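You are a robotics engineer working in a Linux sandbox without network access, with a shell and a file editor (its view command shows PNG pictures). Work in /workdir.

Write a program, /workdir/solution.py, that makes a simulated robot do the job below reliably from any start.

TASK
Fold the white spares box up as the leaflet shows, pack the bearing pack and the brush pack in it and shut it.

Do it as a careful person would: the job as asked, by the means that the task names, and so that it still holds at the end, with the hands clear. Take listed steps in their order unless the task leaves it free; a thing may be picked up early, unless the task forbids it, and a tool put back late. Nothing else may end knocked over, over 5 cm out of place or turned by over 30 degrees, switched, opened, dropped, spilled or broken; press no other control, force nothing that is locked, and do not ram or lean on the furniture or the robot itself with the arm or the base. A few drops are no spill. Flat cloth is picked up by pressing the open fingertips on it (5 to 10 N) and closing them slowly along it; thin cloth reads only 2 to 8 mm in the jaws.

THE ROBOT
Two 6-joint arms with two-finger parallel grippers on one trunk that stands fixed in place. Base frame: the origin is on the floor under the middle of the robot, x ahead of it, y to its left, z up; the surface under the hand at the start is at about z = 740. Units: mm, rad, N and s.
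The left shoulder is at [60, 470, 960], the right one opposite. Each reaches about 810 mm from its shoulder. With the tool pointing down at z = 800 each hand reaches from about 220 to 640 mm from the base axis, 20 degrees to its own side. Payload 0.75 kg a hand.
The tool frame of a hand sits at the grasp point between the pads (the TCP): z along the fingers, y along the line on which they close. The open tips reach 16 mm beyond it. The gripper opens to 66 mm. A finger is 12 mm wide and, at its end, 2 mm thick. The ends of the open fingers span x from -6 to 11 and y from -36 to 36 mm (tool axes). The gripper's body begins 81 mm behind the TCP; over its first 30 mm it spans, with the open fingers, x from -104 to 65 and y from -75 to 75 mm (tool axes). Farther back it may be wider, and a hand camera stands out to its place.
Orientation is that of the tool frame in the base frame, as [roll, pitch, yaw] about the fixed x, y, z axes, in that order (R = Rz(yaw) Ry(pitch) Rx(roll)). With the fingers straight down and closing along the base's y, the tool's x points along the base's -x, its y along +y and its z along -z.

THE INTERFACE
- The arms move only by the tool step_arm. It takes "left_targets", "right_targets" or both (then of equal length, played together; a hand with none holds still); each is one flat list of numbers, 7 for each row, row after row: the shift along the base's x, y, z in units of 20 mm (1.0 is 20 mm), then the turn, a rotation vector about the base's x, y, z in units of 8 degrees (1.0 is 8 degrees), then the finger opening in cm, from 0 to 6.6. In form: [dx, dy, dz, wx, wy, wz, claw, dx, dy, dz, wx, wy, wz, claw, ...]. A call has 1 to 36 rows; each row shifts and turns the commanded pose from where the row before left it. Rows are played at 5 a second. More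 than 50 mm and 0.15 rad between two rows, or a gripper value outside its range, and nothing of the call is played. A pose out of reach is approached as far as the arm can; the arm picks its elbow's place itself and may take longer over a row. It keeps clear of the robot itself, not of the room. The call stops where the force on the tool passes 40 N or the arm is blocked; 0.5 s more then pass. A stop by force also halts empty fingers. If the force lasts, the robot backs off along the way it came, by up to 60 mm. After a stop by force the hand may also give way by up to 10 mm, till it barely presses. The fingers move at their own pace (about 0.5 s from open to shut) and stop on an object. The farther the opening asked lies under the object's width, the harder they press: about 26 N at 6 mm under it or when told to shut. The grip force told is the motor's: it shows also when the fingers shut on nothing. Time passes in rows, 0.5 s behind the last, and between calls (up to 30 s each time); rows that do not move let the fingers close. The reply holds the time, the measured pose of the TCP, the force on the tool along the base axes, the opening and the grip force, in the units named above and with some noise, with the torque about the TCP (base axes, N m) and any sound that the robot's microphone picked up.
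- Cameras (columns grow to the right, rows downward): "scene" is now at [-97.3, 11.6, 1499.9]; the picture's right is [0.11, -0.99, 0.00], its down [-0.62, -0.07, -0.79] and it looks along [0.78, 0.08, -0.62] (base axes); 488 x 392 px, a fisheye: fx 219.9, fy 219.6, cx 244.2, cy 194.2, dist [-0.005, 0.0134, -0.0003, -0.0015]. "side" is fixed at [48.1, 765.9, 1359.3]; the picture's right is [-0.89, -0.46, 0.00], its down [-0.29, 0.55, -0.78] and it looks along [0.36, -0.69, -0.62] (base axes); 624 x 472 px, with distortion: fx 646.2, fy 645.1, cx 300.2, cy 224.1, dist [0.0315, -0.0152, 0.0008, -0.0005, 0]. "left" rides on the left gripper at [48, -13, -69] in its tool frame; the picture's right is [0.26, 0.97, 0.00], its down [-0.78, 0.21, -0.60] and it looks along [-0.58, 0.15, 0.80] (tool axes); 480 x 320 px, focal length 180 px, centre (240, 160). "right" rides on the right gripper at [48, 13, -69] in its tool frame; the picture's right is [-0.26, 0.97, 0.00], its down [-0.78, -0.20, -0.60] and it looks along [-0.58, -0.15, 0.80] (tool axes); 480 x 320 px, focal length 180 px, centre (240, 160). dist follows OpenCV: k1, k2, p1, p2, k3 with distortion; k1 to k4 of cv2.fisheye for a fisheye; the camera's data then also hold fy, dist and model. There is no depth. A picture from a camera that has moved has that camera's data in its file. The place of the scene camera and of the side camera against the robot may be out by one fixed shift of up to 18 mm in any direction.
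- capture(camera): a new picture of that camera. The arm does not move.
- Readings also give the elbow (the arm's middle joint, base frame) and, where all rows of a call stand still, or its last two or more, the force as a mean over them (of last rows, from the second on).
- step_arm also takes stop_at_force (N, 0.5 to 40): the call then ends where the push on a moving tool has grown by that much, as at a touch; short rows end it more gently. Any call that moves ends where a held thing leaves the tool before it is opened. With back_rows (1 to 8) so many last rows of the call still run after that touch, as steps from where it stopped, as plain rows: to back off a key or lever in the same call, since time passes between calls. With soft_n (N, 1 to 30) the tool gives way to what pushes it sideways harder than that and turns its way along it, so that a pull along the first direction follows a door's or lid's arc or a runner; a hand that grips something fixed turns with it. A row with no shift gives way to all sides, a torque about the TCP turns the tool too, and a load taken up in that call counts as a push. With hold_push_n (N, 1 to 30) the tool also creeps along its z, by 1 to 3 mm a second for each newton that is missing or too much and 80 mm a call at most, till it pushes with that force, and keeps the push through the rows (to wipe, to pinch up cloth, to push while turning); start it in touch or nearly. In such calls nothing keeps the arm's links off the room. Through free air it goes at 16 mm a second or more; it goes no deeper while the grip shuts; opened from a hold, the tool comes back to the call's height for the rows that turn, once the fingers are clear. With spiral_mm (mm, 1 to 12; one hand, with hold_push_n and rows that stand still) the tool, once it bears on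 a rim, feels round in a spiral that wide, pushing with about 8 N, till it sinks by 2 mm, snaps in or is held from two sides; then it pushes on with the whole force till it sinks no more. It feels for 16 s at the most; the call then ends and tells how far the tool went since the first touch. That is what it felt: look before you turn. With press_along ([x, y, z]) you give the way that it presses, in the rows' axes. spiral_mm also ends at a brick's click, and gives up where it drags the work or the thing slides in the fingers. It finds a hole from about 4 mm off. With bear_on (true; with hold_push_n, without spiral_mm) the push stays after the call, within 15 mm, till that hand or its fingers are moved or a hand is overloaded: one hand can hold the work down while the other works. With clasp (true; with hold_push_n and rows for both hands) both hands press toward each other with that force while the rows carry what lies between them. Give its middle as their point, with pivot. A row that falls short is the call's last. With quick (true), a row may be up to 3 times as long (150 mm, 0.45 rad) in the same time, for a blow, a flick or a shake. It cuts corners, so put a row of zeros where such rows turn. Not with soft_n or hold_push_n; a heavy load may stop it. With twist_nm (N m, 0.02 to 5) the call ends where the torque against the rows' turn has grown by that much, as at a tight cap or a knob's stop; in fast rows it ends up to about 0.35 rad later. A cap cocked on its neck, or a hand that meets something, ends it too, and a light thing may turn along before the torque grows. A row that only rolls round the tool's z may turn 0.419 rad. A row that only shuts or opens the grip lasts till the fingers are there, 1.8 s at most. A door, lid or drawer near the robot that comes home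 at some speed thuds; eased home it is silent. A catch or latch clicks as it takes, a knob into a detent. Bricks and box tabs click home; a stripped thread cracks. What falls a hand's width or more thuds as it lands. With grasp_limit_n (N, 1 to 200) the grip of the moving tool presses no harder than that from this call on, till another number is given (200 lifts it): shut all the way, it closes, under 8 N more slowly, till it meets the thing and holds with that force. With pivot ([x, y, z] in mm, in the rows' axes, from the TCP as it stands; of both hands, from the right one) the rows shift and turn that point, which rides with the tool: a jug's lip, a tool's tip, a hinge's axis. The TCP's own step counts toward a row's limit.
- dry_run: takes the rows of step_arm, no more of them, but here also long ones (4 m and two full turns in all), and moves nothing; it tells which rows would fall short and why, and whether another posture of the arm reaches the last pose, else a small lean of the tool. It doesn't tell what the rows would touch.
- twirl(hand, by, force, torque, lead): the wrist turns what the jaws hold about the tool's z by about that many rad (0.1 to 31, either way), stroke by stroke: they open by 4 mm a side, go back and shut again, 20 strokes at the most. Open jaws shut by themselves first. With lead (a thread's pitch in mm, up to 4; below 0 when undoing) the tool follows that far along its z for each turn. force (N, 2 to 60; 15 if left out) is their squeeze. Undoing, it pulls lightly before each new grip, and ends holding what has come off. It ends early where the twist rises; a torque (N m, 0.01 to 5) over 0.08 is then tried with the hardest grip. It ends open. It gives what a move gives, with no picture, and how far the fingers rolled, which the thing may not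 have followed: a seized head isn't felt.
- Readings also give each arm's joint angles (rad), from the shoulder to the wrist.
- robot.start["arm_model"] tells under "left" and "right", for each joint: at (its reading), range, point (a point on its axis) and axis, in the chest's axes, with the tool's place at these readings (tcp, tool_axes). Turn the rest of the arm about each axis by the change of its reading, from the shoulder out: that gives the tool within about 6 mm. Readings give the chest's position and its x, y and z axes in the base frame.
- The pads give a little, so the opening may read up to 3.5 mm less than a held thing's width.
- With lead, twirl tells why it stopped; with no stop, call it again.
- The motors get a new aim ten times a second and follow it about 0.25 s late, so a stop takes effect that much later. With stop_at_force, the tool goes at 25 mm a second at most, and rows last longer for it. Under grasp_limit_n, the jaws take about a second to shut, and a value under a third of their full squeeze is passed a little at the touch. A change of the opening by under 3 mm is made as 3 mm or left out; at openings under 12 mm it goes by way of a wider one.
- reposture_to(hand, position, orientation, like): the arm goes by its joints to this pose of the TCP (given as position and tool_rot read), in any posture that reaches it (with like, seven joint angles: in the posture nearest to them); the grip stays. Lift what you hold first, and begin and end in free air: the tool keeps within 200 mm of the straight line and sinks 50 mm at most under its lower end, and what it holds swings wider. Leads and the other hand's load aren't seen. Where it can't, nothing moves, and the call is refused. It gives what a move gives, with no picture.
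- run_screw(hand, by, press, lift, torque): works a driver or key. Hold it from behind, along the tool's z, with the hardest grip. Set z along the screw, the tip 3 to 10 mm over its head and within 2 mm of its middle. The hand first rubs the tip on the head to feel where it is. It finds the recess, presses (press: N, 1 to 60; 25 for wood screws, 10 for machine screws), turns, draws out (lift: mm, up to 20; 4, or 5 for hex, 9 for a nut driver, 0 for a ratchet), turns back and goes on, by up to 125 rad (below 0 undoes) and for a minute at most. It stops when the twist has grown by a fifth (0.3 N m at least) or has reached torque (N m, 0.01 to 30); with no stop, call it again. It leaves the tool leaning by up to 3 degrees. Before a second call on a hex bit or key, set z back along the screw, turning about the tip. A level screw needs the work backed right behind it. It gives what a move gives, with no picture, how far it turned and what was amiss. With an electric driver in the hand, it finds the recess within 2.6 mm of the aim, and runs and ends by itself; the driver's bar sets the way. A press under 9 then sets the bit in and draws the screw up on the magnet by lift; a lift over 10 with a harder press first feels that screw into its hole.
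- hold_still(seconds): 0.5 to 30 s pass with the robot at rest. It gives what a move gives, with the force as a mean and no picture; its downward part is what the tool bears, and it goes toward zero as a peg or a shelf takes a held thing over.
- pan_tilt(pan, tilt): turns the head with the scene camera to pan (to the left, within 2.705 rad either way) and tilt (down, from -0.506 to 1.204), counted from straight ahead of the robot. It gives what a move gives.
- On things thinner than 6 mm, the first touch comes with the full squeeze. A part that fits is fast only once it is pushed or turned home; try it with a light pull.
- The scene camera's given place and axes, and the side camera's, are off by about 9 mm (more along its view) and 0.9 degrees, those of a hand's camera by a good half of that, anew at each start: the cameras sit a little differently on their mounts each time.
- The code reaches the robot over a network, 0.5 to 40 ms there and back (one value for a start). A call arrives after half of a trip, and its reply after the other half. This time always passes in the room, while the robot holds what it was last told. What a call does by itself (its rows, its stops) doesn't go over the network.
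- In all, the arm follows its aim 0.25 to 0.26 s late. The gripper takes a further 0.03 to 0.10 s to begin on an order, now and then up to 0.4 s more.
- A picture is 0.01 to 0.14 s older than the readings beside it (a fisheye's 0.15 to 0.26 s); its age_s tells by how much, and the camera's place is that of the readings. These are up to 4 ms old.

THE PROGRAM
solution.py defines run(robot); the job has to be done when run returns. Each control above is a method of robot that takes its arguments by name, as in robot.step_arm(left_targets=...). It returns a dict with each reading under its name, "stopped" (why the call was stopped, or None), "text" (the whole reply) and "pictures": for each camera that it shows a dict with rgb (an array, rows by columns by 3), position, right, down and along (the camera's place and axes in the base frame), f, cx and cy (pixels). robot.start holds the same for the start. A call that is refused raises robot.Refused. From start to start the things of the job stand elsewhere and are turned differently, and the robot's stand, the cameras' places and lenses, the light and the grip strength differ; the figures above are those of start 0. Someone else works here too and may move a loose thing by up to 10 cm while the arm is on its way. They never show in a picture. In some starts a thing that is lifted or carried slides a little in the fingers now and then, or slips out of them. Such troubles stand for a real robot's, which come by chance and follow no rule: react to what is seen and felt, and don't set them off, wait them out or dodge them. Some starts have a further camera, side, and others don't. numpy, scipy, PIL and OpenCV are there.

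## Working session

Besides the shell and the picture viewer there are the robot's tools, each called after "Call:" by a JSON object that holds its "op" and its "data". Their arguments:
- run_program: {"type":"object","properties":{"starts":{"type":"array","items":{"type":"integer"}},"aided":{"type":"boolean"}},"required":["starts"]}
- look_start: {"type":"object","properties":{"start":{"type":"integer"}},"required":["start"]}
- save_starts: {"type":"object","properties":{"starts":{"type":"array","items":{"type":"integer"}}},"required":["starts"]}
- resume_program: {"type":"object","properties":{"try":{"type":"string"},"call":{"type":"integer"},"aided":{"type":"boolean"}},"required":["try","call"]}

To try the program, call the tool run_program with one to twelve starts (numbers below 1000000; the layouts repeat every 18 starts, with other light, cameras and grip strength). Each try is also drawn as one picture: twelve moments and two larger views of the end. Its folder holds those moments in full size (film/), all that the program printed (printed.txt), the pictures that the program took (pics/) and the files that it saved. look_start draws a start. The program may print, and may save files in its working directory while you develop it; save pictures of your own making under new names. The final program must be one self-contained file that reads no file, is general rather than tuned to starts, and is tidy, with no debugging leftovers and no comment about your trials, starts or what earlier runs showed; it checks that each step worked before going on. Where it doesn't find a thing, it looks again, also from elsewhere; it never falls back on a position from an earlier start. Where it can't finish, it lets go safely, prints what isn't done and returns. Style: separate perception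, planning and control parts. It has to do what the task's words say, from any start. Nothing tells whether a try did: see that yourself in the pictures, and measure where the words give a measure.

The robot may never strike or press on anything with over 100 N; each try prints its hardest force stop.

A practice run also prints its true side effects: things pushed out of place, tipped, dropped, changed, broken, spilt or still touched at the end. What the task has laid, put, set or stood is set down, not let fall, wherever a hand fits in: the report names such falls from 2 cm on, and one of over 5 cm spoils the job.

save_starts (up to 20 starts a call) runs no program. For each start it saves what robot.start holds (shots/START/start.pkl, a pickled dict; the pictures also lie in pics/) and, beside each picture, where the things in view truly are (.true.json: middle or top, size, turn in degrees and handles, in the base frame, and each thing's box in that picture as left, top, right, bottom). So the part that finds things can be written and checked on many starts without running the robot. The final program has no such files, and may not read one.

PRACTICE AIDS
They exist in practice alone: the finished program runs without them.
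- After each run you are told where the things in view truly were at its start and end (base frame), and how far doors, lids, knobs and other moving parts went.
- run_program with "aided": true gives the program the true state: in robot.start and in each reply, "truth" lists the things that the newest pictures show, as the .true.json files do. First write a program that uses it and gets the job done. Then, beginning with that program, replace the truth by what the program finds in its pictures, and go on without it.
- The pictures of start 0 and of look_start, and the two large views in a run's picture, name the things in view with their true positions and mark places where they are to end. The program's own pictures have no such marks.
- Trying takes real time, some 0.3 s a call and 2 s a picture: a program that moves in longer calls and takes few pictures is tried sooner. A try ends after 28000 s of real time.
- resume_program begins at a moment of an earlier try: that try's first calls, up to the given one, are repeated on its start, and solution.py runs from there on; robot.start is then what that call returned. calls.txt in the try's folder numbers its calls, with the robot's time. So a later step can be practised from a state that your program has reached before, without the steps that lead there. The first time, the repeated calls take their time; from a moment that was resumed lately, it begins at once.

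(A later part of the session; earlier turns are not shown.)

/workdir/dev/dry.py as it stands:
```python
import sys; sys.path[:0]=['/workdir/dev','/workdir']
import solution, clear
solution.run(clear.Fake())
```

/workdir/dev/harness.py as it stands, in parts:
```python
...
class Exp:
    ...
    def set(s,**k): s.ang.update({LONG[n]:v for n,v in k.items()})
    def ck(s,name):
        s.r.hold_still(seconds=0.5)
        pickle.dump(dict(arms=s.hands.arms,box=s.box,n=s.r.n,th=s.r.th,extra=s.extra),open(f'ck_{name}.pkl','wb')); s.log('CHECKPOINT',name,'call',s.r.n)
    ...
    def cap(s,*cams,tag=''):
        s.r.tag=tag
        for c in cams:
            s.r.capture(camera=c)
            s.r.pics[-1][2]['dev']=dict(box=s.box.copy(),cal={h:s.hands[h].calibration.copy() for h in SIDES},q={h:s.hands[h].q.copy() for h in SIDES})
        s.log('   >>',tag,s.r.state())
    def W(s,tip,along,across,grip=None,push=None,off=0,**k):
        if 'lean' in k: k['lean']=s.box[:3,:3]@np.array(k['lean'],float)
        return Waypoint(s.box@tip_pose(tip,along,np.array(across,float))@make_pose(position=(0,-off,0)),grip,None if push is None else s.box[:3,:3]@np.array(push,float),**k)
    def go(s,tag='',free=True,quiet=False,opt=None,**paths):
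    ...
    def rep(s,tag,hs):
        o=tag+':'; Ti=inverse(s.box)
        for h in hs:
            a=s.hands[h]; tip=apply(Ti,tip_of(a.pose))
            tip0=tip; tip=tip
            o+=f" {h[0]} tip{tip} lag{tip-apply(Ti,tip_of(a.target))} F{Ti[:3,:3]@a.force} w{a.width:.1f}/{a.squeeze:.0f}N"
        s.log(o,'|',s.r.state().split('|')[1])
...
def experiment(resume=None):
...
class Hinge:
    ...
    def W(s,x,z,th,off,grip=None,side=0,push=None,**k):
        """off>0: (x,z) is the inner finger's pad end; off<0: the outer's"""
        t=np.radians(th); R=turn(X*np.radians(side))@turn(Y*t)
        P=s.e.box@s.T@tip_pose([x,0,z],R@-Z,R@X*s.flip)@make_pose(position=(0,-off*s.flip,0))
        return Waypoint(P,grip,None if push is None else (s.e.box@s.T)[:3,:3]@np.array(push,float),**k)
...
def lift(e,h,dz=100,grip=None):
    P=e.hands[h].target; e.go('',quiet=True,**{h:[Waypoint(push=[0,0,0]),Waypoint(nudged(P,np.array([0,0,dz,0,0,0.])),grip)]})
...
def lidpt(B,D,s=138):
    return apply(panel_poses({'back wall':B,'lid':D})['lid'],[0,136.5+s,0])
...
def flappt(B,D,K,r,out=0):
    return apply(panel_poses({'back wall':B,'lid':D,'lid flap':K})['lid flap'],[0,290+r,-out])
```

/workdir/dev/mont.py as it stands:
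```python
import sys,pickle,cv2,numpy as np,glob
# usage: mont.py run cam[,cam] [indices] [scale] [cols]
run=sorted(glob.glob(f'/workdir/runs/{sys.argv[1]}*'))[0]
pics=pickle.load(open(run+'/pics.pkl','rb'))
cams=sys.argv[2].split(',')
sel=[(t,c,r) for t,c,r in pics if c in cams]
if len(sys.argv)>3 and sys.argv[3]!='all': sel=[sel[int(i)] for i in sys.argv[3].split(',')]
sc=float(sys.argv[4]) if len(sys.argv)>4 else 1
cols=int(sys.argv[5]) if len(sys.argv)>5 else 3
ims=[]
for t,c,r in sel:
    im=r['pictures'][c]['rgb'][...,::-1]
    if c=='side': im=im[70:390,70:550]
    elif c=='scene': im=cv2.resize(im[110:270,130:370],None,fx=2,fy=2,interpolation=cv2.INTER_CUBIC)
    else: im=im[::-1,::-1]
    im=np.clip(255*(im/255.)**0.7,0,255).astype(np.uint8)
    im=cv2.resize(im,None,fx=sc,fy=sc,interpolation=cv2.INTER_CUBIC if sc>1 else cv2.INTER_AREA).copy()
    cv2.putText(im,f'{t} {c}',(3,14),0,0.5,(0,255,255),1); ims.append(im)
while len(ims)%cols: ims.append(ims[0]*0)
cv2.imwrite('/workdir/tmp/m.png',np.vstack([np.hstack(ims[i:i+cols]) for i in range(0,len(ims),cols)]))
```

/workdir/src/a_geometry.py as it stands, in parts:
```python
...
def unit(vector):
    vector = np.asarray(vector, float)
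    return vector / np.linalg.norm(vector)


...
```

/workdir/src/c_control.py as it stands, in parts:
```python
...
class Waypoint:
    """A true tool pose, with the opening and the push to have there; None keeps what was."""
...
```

```bash
cd /workdir && cat runs/039_start7/log.txt | sed -E 's/ (LF|RF|L|R|F|LB|RB|I)=(8[6-9]|9[0-3])//g' | cut -c1-220 | grep -E "insist|rel|CHECK|D: |DK|K: |shut|held|>>|!!|off"; python3 dev/mont.py 039 side,right all 0.7 3
```

```text
#300 insist: l tip[ -1.6 257.   44.5] lag[-1.6 -0.8 -1.3] F[ 3.3  2.  -2.5] w66.1/0N |  LB=72 T=87 LW=23 K=100 RW=19
#302 rel: l tip[ -1.7 293.5  35.5] lag[-1.7 -3.5  2.6] F[ 2.5 -2.2 -0.4] w66.1/0N |  LB=72 T=86 LW=23 K=60 RW=19
#309 insist: l tip[-15.6 241.6  18.6] lag[0.7 1.6 2.3] F[ 2.6 -6.8 -1. ] w66.1/0N |  LB=72 T=86 LW=158 K=59 RW=19
#311 rel: l tip[-45.7 243.8  30.5] lag[ 4.6  3.8 -3.3] F[ 3.5 -4.5 -2.3] w66.1/0N |  LB=72 T=86 LW=91 K=59 RW=18
#318 insist: l tip[ 15.2 239.9  15.7] lag[-1.1 -0.1 -0.6] F[1.  0.5 2.2] w65.8/0N |  LB=72 T=86 LW=91 K=59 RW=162
#320 rel: l tip[ 47.2 241.4  30.9] lag[-3.1  1.4 -2.9] F[-4.5  3.2  1.4] w66.1/0N |  LB=72 T=86 LW=91 K=59 RW=94
#350 CHECKPOINT held call 350
#358 off: l tip[  2.2 284.8 157.9] lag[ 2.2 -0.9  1. ] F[-1.1 -0.3 -3. ] w30.5/0N |  T=86 LW=91 B=23 K=56 RW=93
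#363 D: l tip[  3.7  51.5 190.4] lag[ 3.7 -1.  -0.9] F[-4.6  4.6  0.3] w0.0/26N |  T=86 LW=91 B=90 D=15 K=56 RW=93
#365 rel: l tip[ -1.4 235.2 114.8] lag[-1.4 -2.9  0.3] F[ 2.1 -0.3  2.1] w0.0/26N |  T=86 LW=91 B=41 D=4 K=56 RW=93
#367 CHECKPOINT up call 367
#394 CHECKPOINT packed call 394
#396 off: r tip[  -0.8 -108.8   97.1] lag[-0.8  1.2 -2.9] F[1.6 1.5 2.1] w0.0/26N |  T=86 LW=91 B=81 D=8 K=56 RW=93
#399 D: l tip[  3.1  -5.6 164.6] lag[ 3.1 -0.4  0.9] F[-4.7  5.7  0.2] w0.0/26N |  T=86 LW=91 B=90 D=40 K=56 RW=93
#400 D: l tip[  3.  -26.2 144.7] lag[ 3.  -0.1  2.1] F[-5.2  4.9  1.7] w0.0/26N |  T=86 LW=91 B=90 D=52 K=56 RW=93
#401 D: l tip[  2.9 -37.3 128.7] lag[ 2.9 -0.7  1.2] F[-3.7  6.8  1. ] w0.0/26N |  T=86 LW=91 B=90 D=61 K=56 RW=93
#402 CHECKPOINT half call 402
#403 K: r tip[  2.2 -61.3 105.7] lag[ 2.2 -1.6 -0.3] F[-5.3 -5.1  2.9] w0.0/25N |  T=86 LW=90 B=85 D=69 K=81 RW=93
#404 DK: l tip[  1.4 -47.3 110. ] lag[ 1.4 -1.2  1. ] F[-5.1  5.2  1.4] w0.0/26N r tip[  1.2 -66.9  82.8] lag[ 1.2 -1.2 -0.5] F[1.4 0.5 1.7] w0.0/26N |  T=86 LW=90 B=86 D=76 K=78 RW=93
#404    CLEAR DK table=16
#405 DK: l tip[  5.8 -53.2 106.8] lag[ 5.8 -1.9 13.1] F[-8.9 14.5  9.2] w0.0/25N r tip[  3.1 -67.7  76.6] lag[ 3.1  0.1 11.5] F[-11.7 -15.   17.8] w0.0/26N |  T=86 LW=90 B=86 D=78 K=77 RW=93
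#406 off: r tip[  -0.5 -119.6   91.6] lag[-0.5  0.4  1.6] F[ 4.7  3.  -3.5] w0.0/26N |  T=86 LW=90 B=88 D=80 K=60 RW=93
#406    CLEAR shut body-D=18
#407 shut: l tip[  2.6 -59.6  69.9] lag[ 2.6 -3.2  8.2] F[-1.7  5.2 15.5] w0.0/26N |  T=86 LW=90 B=90 D=88 K=4 RW=93
#408 held: l tip[  2.6 -59.6  69.9] lag[ 2.6 -3.2  8.2] F[-1.7  5.2 15.5] w0.0/26N |  T=86 LW=90 B=90 D=88 K=-4 RW=93
#409 CHECKPOINT shut call 409
#413    >> end box [384.0, -27.0, 741.0] yaw 0.0 tilt 0 | T=86 LW=90 B=83 D=62 K=15 RW=93
#415    >> end2 box [384.0, -27.0, 741.0] yaw 0.0 tilt 0 | T=86 LW=90 B=83 D=60 K=15 RW=93
```

View /workdir/tmp/m.png

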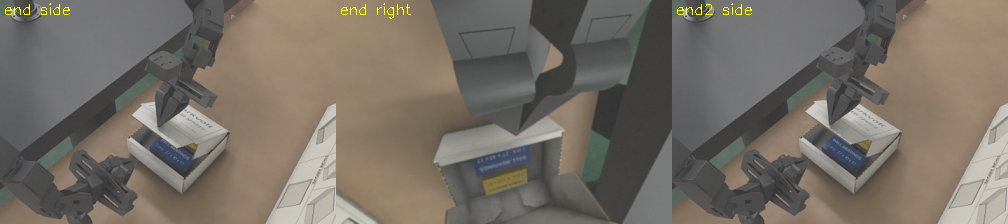

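```bash
cd /workdir && cat > solution.py <<'EOF'
import sys; sys.path.insert(0,'/workdir/dev')
from harness import *
def E(e,v,z,el,**k): el=np.radians(el); return e.W([0,v,z],-np.array([0,np.cos(el),np.sin(el)]),[1,0,0],**k)
@experiment(('039','half'))
def run(e):
    L=lambda t,p,free=False,**k:e.go(t,free=free,left=p,**k); G=lambda t,p,free=False,**k:e.go(t,free=free,right=p,**k)
    al=unit([0,1,-0.55]); R=lambda p,al=al,**k:e.W(p,al,[1,0,0],**k); RK=lambda D,K,r=27,**k:R(flappt(90,D,K,r,4),**k)
    G('K',[RK(60,k,speed=8) for k in (45,60,75,82)])
    L('back',[E(e,0,150,45),E(e,115,90,38),E(e,105,44,35)],True); L('stop',E(e,85.5,44,35,speed=8)); e.ck('stop')
    G('K',[RK(60,k,speed=8) for k in (90,100,112)]); e.set(K=110)
    for d0,d1 in ((63,69),(72,75)): e.set(D=d1); G('DK',[RK(d,112,speed=6) for d in (d0,d1)])
    G('off',[R([0,-95,70],speed=10)],True); e.cap('side',tag='in')
    a2=unit([0,1,-1.2]); T=lambda D,gap=0,**k:R(lidpt(90,D,130)+[0,0,4+gap],a2,**k)
    G('top',[R([0,-105,130],a2),T(62)],True); G('shut',[T(75,speed=8),T(85,speed=8),T(90,speed=6,push=[0,0,-6]),Waypoint(rows=3)]); e.r.hold_still(seconds=8); e.rep('held',['right']); e.ck('shut')
    lift(e,'right',100); e.r.hold_still(seconds=3); e.cap('side',tag='end'); L('off',E(e,150,100,40),True); e.r.hold_still(seconds=3); e.cap('side',tag='end'); e.r.hold_still(seconds=30); e.cap('side',tag='end2')
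EOF
python3 dev/dry.py | cut -c1-100
```

```text
held: r tip[  0.  -48.4  61.8] lag[0. 0. 0.] F[ 3.2  0.5 -3.3] w0.0/26N |  LF=90 LB=91 I=93 L=89 T=8
```

Call:
{"op": "resume_program", "data": {"try": "runs/039_start7", "call": 402, "aided": true}}

```text
start 7: the program ran to its end; ended at 886 s after 21 calls; force stops 0; side effects: none; picture: runs/040_start7/film.png
truly, at the start (base frame, mm): white spares box middle [476.0, 82.0, 741.0], turned 12.0 degrees; bearing pack middle [326.0, -228.0, 748.0], turned 3.0 degrees; white spares box inside top [475.0, 83.0, 743.0], turned 12.0 degrees; brush pack middle [459.0, -205.0, 748.0], turned 6.0 degrees; white spares box left front ear middle [392.0, -46.0, 741.0], turned to -0.0 degrees (shut 90.0, open 0.0); white spares box left back ear middle [346.0, 164.0, 741.0], turned to 0.0 degrees (shut 90.0, open 0.0); white spares box inner wall middle [512.0, -85.0, 741.0], turned to -0.0 degrees (shut 90.0, open 0.0); white spares box left side middle [369.0, 59.0, 741.0], turned to -0.0 degrees (shut 90.0, open 0.0); white spares box wall top middle [506.0, -55.0, 741.0], turned to -0.0 degrees (shut 90.0, open 0.0); white spares box front wall middle [499.0, -25.0, 741.0], turned to -0.0 degrees (shut 90.0, open 0.0); white spares box left lid wing middle [334.0, 273.0, 741.0], turned to 0.0 degrees (shut 90.0, open 0.0); white spares box back wall middle [453.0, 189.0, 741.0], turned to -0.0 degrees (shut 90.0, open 0.0); white spares box lid middle [430.0, 290.0, 741.0], turned to 0.0 degrees (shut 90.0, open 0.0); white spares box right front ear middle [605.0, 0.0, 741.0], turned to -0.0 degrees (shut 90.0, open 0.0); white spares box right back ear middle [559.0, 210.0, 741.0], turned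 to 0.0 degrees (shut 90.0, open 0.0); white spares box right side middle [582.0, 105.0, 741.0], turned to -0.0 degrees (shut 90.0, open 0.0)
truly, at the end (base frame, mm): white spares box middle [383.0, -50.0, 741.0], turned 0.0 degrees; bearing pack middle [384.0, -71.0, 751.0], turned 0.0 degrees; white spares box inside top [383.0, -48.0, 743.0], turned 0.0 degrees; brush pack middle [385.0, -13.0, 751.0], turned 0.0 degrees; white spares box lid middle [383.0, 78.0, 858.0], turned to 35.5 degrees (shut 90.0, open 0.0); white spares box right lid wing middle [459.0, 57.0, 864.0], turned to 93.4 degrees (shut 90.0, open 0.0); white spares box left lid wing middle [306.0, 58.0, 864.0], turned to 90.5 degrees (shut 90.0, open 0.0); white spares box lid flap middle [383.0, 69.0, 948.0], turned to 60.3 degrees (shut 90.0, open 0.0); white spares box back wall middle [383.0, 50.0, 762.0], turned to 47.4 degrees (shut 90.0, open 0.0); white spares box wall top middle [382.0, -129.0, 797.0], turned to 86.2 degrees (shut 90.0, open 0.0); white spares box right back ear middle [435.0, 28.0, 769.0], turned to 89.5 degrees (shut 90.0, open 0.0); white spares box left back ear middle [330.0, 28.0, 770.0], turned to 91.3 degrees (shut 90.0, open 0.0); white spares box inner wall middle [382.0, -125.0, 770.0], turned to 93.1 degrees (shut 90.0, open 0.0); white spares box front wall middle [382.0, -132.0, 769.0], turned to 89.5 degrees (shut 90.0, open 0.0); white spares box right side middle [464.0, -51.0, 769.0], turned to 90.0 degrees (shut 90.0, open 0.0); white spares box left side middle [301.0, -50.0, 769.0], turned to 89.0 degrees (shut 90.0, open 0.0)
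truly, parts that move: white spares box left front ear turns from 90 (shut) to 0 (open) degrees: -0 at the start, -0 to -0 on the way, -0 at the end; white spares box left back ear turns from 90 (shut) to 0 (open) degrees: 0 at the start, 0 to 153 on the way, 91.3 at the end; white spares box inner wall turns from 90 (shut) to 0 (open) degrees: -0 at the start, -0 to 93.1 on the way, 93.1 at the end; white spares box left side turns from 90 (shut) to 0 (open) degrees: -0 at the start, -0 to 89.7 on the way, 89 at the end; white spares box wall top turns from 90 (shut) to 0 (open) degrees: -0 at the start, -0 to 86.6 on the way, 86.2 at the end; white spares box front wall turns from 90 (shut) to 0 (open) degrees: -0 at the start, -0 to 89.5 on the way, 89.5 at the end; white spares box left lid wing turns from 90 (shut) to 0 (open) degrees: 0 at the start, 0 to 161.7 on the way, 90.5 at the end; white spares box back wall turns from 90 (shut) to 0 (open) degrees: -0 at the start, -0.5 to 90.5 on the way, 47.4 at the end
```

```bash
cd /workdir && cat runs/040_start7/log.txt | sed -E 's/ (LF|RF|L|R|F|LB|RB|I)=(8[6-9]|9[0-3])//g' | cut -c1-220
```

```text
#403 K: r tip[  1.4 -72.8 113.7] lag[ 1.4 -0.6 -1.5] F[-4.4 -4.1  2.8] w0.0/26N |  T=86 LW=91 B=89 D=64 K=70 RW=93
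#404 back: l tip[ -0.1 105.1  43.3] lag[-0.1  0.1 -0.7] F[-4.3  2.5  3.2] w0.0/26N |  T=86 LW=91 B=87 D=67 K=66 RW=93
#405 stop: l tip[ 3.7 86.4 43.1] lag[ 3.7  0.9 -0.9] F[-3.2  5.1  2.3] w0.0/26N |  T=86 LW=91 B=88 D=64 K=71 RW=93
#406 CHECKPOINT stop call 406
#407 K: r tip[  3.6 -62.3 106.4] lag[ 3.6 -1.8 -0.8] F[-3.3 -4.   2.7] w0.0/26N |  T=86 LW=91 B=87 D=59 K=101 RW=93
#408 DK: r tip[ -0.9 -67.1  82.8] lag[-0.9 -0.4 -1.5] F[1.7 0.5 1. ] w0.0/26N |  T=86 LW=91 B=70 D=38 K=60 RW=93
#409 DK: r tip[ -1.2 -68.9  68.1] lag[-1.2 -0.1 -0.5] F[-3.4 -2.2  2.3] w0.0/26N |  T=86 LW=91 B=70 D=38 K=60 RW=93
#410 off: r tip[ -0.4 -93.6  72.2] lag[-0.4  1.4  2.2] F[ 3.8  2.9 -3.6] w0.0/26N |  T=86 LW=91 B=70 D=38 K=60 RW=93
#411    >> in box [383.0, -49.0, 741.0] yaw 0.0 tilt 0 | T=86 LW=91 B=70 D=38 K=60 RW=93
#412 top: r tip[  1.2 -34.4 118.4] lag[ 1.2 -1.9 -4.3] F[-3.9 -4.2  0.6] w0.0/26N |  T=86 LW=91 B=70 D=38 K=60 RW=93
#413 shut: r tip[ -4.6 -51.6  52.8] lag[-4.6 -3.2 -9. ] F[0.2 0.9 2.4] w0.0/26N |  T=86 LW=91 B=70 D=38 K=60 RW=93
#414 held: r tip[ -4.6 -51.6  52.8] lag[-4.6 -3.2 -9. ] F[0.2 0.9 2.4] w0.0/26N |  T=86 LW=90 B=70 D=38 K=60 RW=93
#415 CHECKPOINT shut call 415
#418    >> end box [383.0, -50.0, 741.0] yaw 0.0 tilt 0 | T=86 LW=90 B=70 D=38 K=60 RW=93
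#419 off: l tip[  2.4 147.2 100. ] lag[ 2.4 -2.8 -0. ] F[ 4.1 -1.8 -2.5] w0.0/26N |  T=86 LW=90 B=47 D=36 K=60 RW=93
#421    >> end box [383.0, -50.0, 741.0] yaw 0.0 tilt 0 | T=86 LW=90 B=47 D=36 K=60 RW=93
#423    >> end2 box [383.0, -50.0, 741.0] yaw 0.0 tilt 0 | T=86 LW=90 B=47 D=36 K=60 RW=93
```

```bash
cd /workdir && ls && wc -l src/* dev/*.py && cat solution.py
```

```text
dev
pics
runs
shots
solution.py
src
start0
tmp
  132 src/a_geometry.py
   90 src/a_model.py
  178 src/b_perception.py
  180 src/c_control.py
   38 dev/camlib.py
   31 dev/clear.py
    3 dev/dry.py
   74 dev/explib.py
   17 dev/grip.py
  308 dev/harness.py
   31 dev/kin.py
    4 dev/lib.py
   20 dev/mont.py
   15 dev/plot.py
 1121 total
import sys; sys.path.insert(0,'/workdir/dev')
from harness import *
def E(e,v,z,el,**k): el=np.radians(el); return e.W([0,v,z],-np.array([0,np.cos(el),np.sin(el)]),[1,0,0],**k)
@experiment(('039','half'))
def run(e):
    L=lambda t,p,free=False,**k:e.go(t,free=free,left=p,**k); G=lambda t,p,free=False,**k:e.go(t,free=free,right=p,**k)
    al=unit([0,1,-0.55]); R=lambda p,al=al,**k:e.W(p,al,[1,0,0],**k); RK=lambda D,K,r=27,**k:R(flappt(90,D,K,r,4),**k)
    G('K',[RK(60,k,speed=8) for k in (45,60,75,82)])
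    L('back',[E(e,0,150,45),E(e,115,90,38),E(e,105,44,35)],True); L('stop',E(e,85.5,44,35,speed=8)); e.ck('stop')
    G('K',[RK(60,k,speed=8) for k in (90,100,112)]); e.set(K=110)
    for d0,d1 in ((63,69),(72,75)): e.set(D=d1); G('DK',[RK(d,112,speed=6) for d in (d0,d1)])
    G('off',[R([0,-95,70],speed=10)],True); e.cap('side',tag='in')
    a2=unit([0,1,-1.2]); T=lambda D,gap=0,**k:R(lidpt(90,D,130)+[0,0,4+gap],a2,**k)
    G('top',[R([0,-105,130],a2),T(62)],True); G('shut',[T(75,speed=8),T(85,speed=8),T(90,speed=6,push=[0,0,-6]),Waypoint(rows=3)]); e.r.hold_still(seconds=8); e.rep('held',['right']); e.ck('shut')
    lift(e,'right',100); e.r.hold_still(seconds=3); e.cap('side',tag='end'); L('off',E(e,150,100,40),True); e.r.hold_still(seconds=3); e.cap('side',tag='end'); e.r.hold_still(seconds=30); e.cap('side',tag='end2')
```

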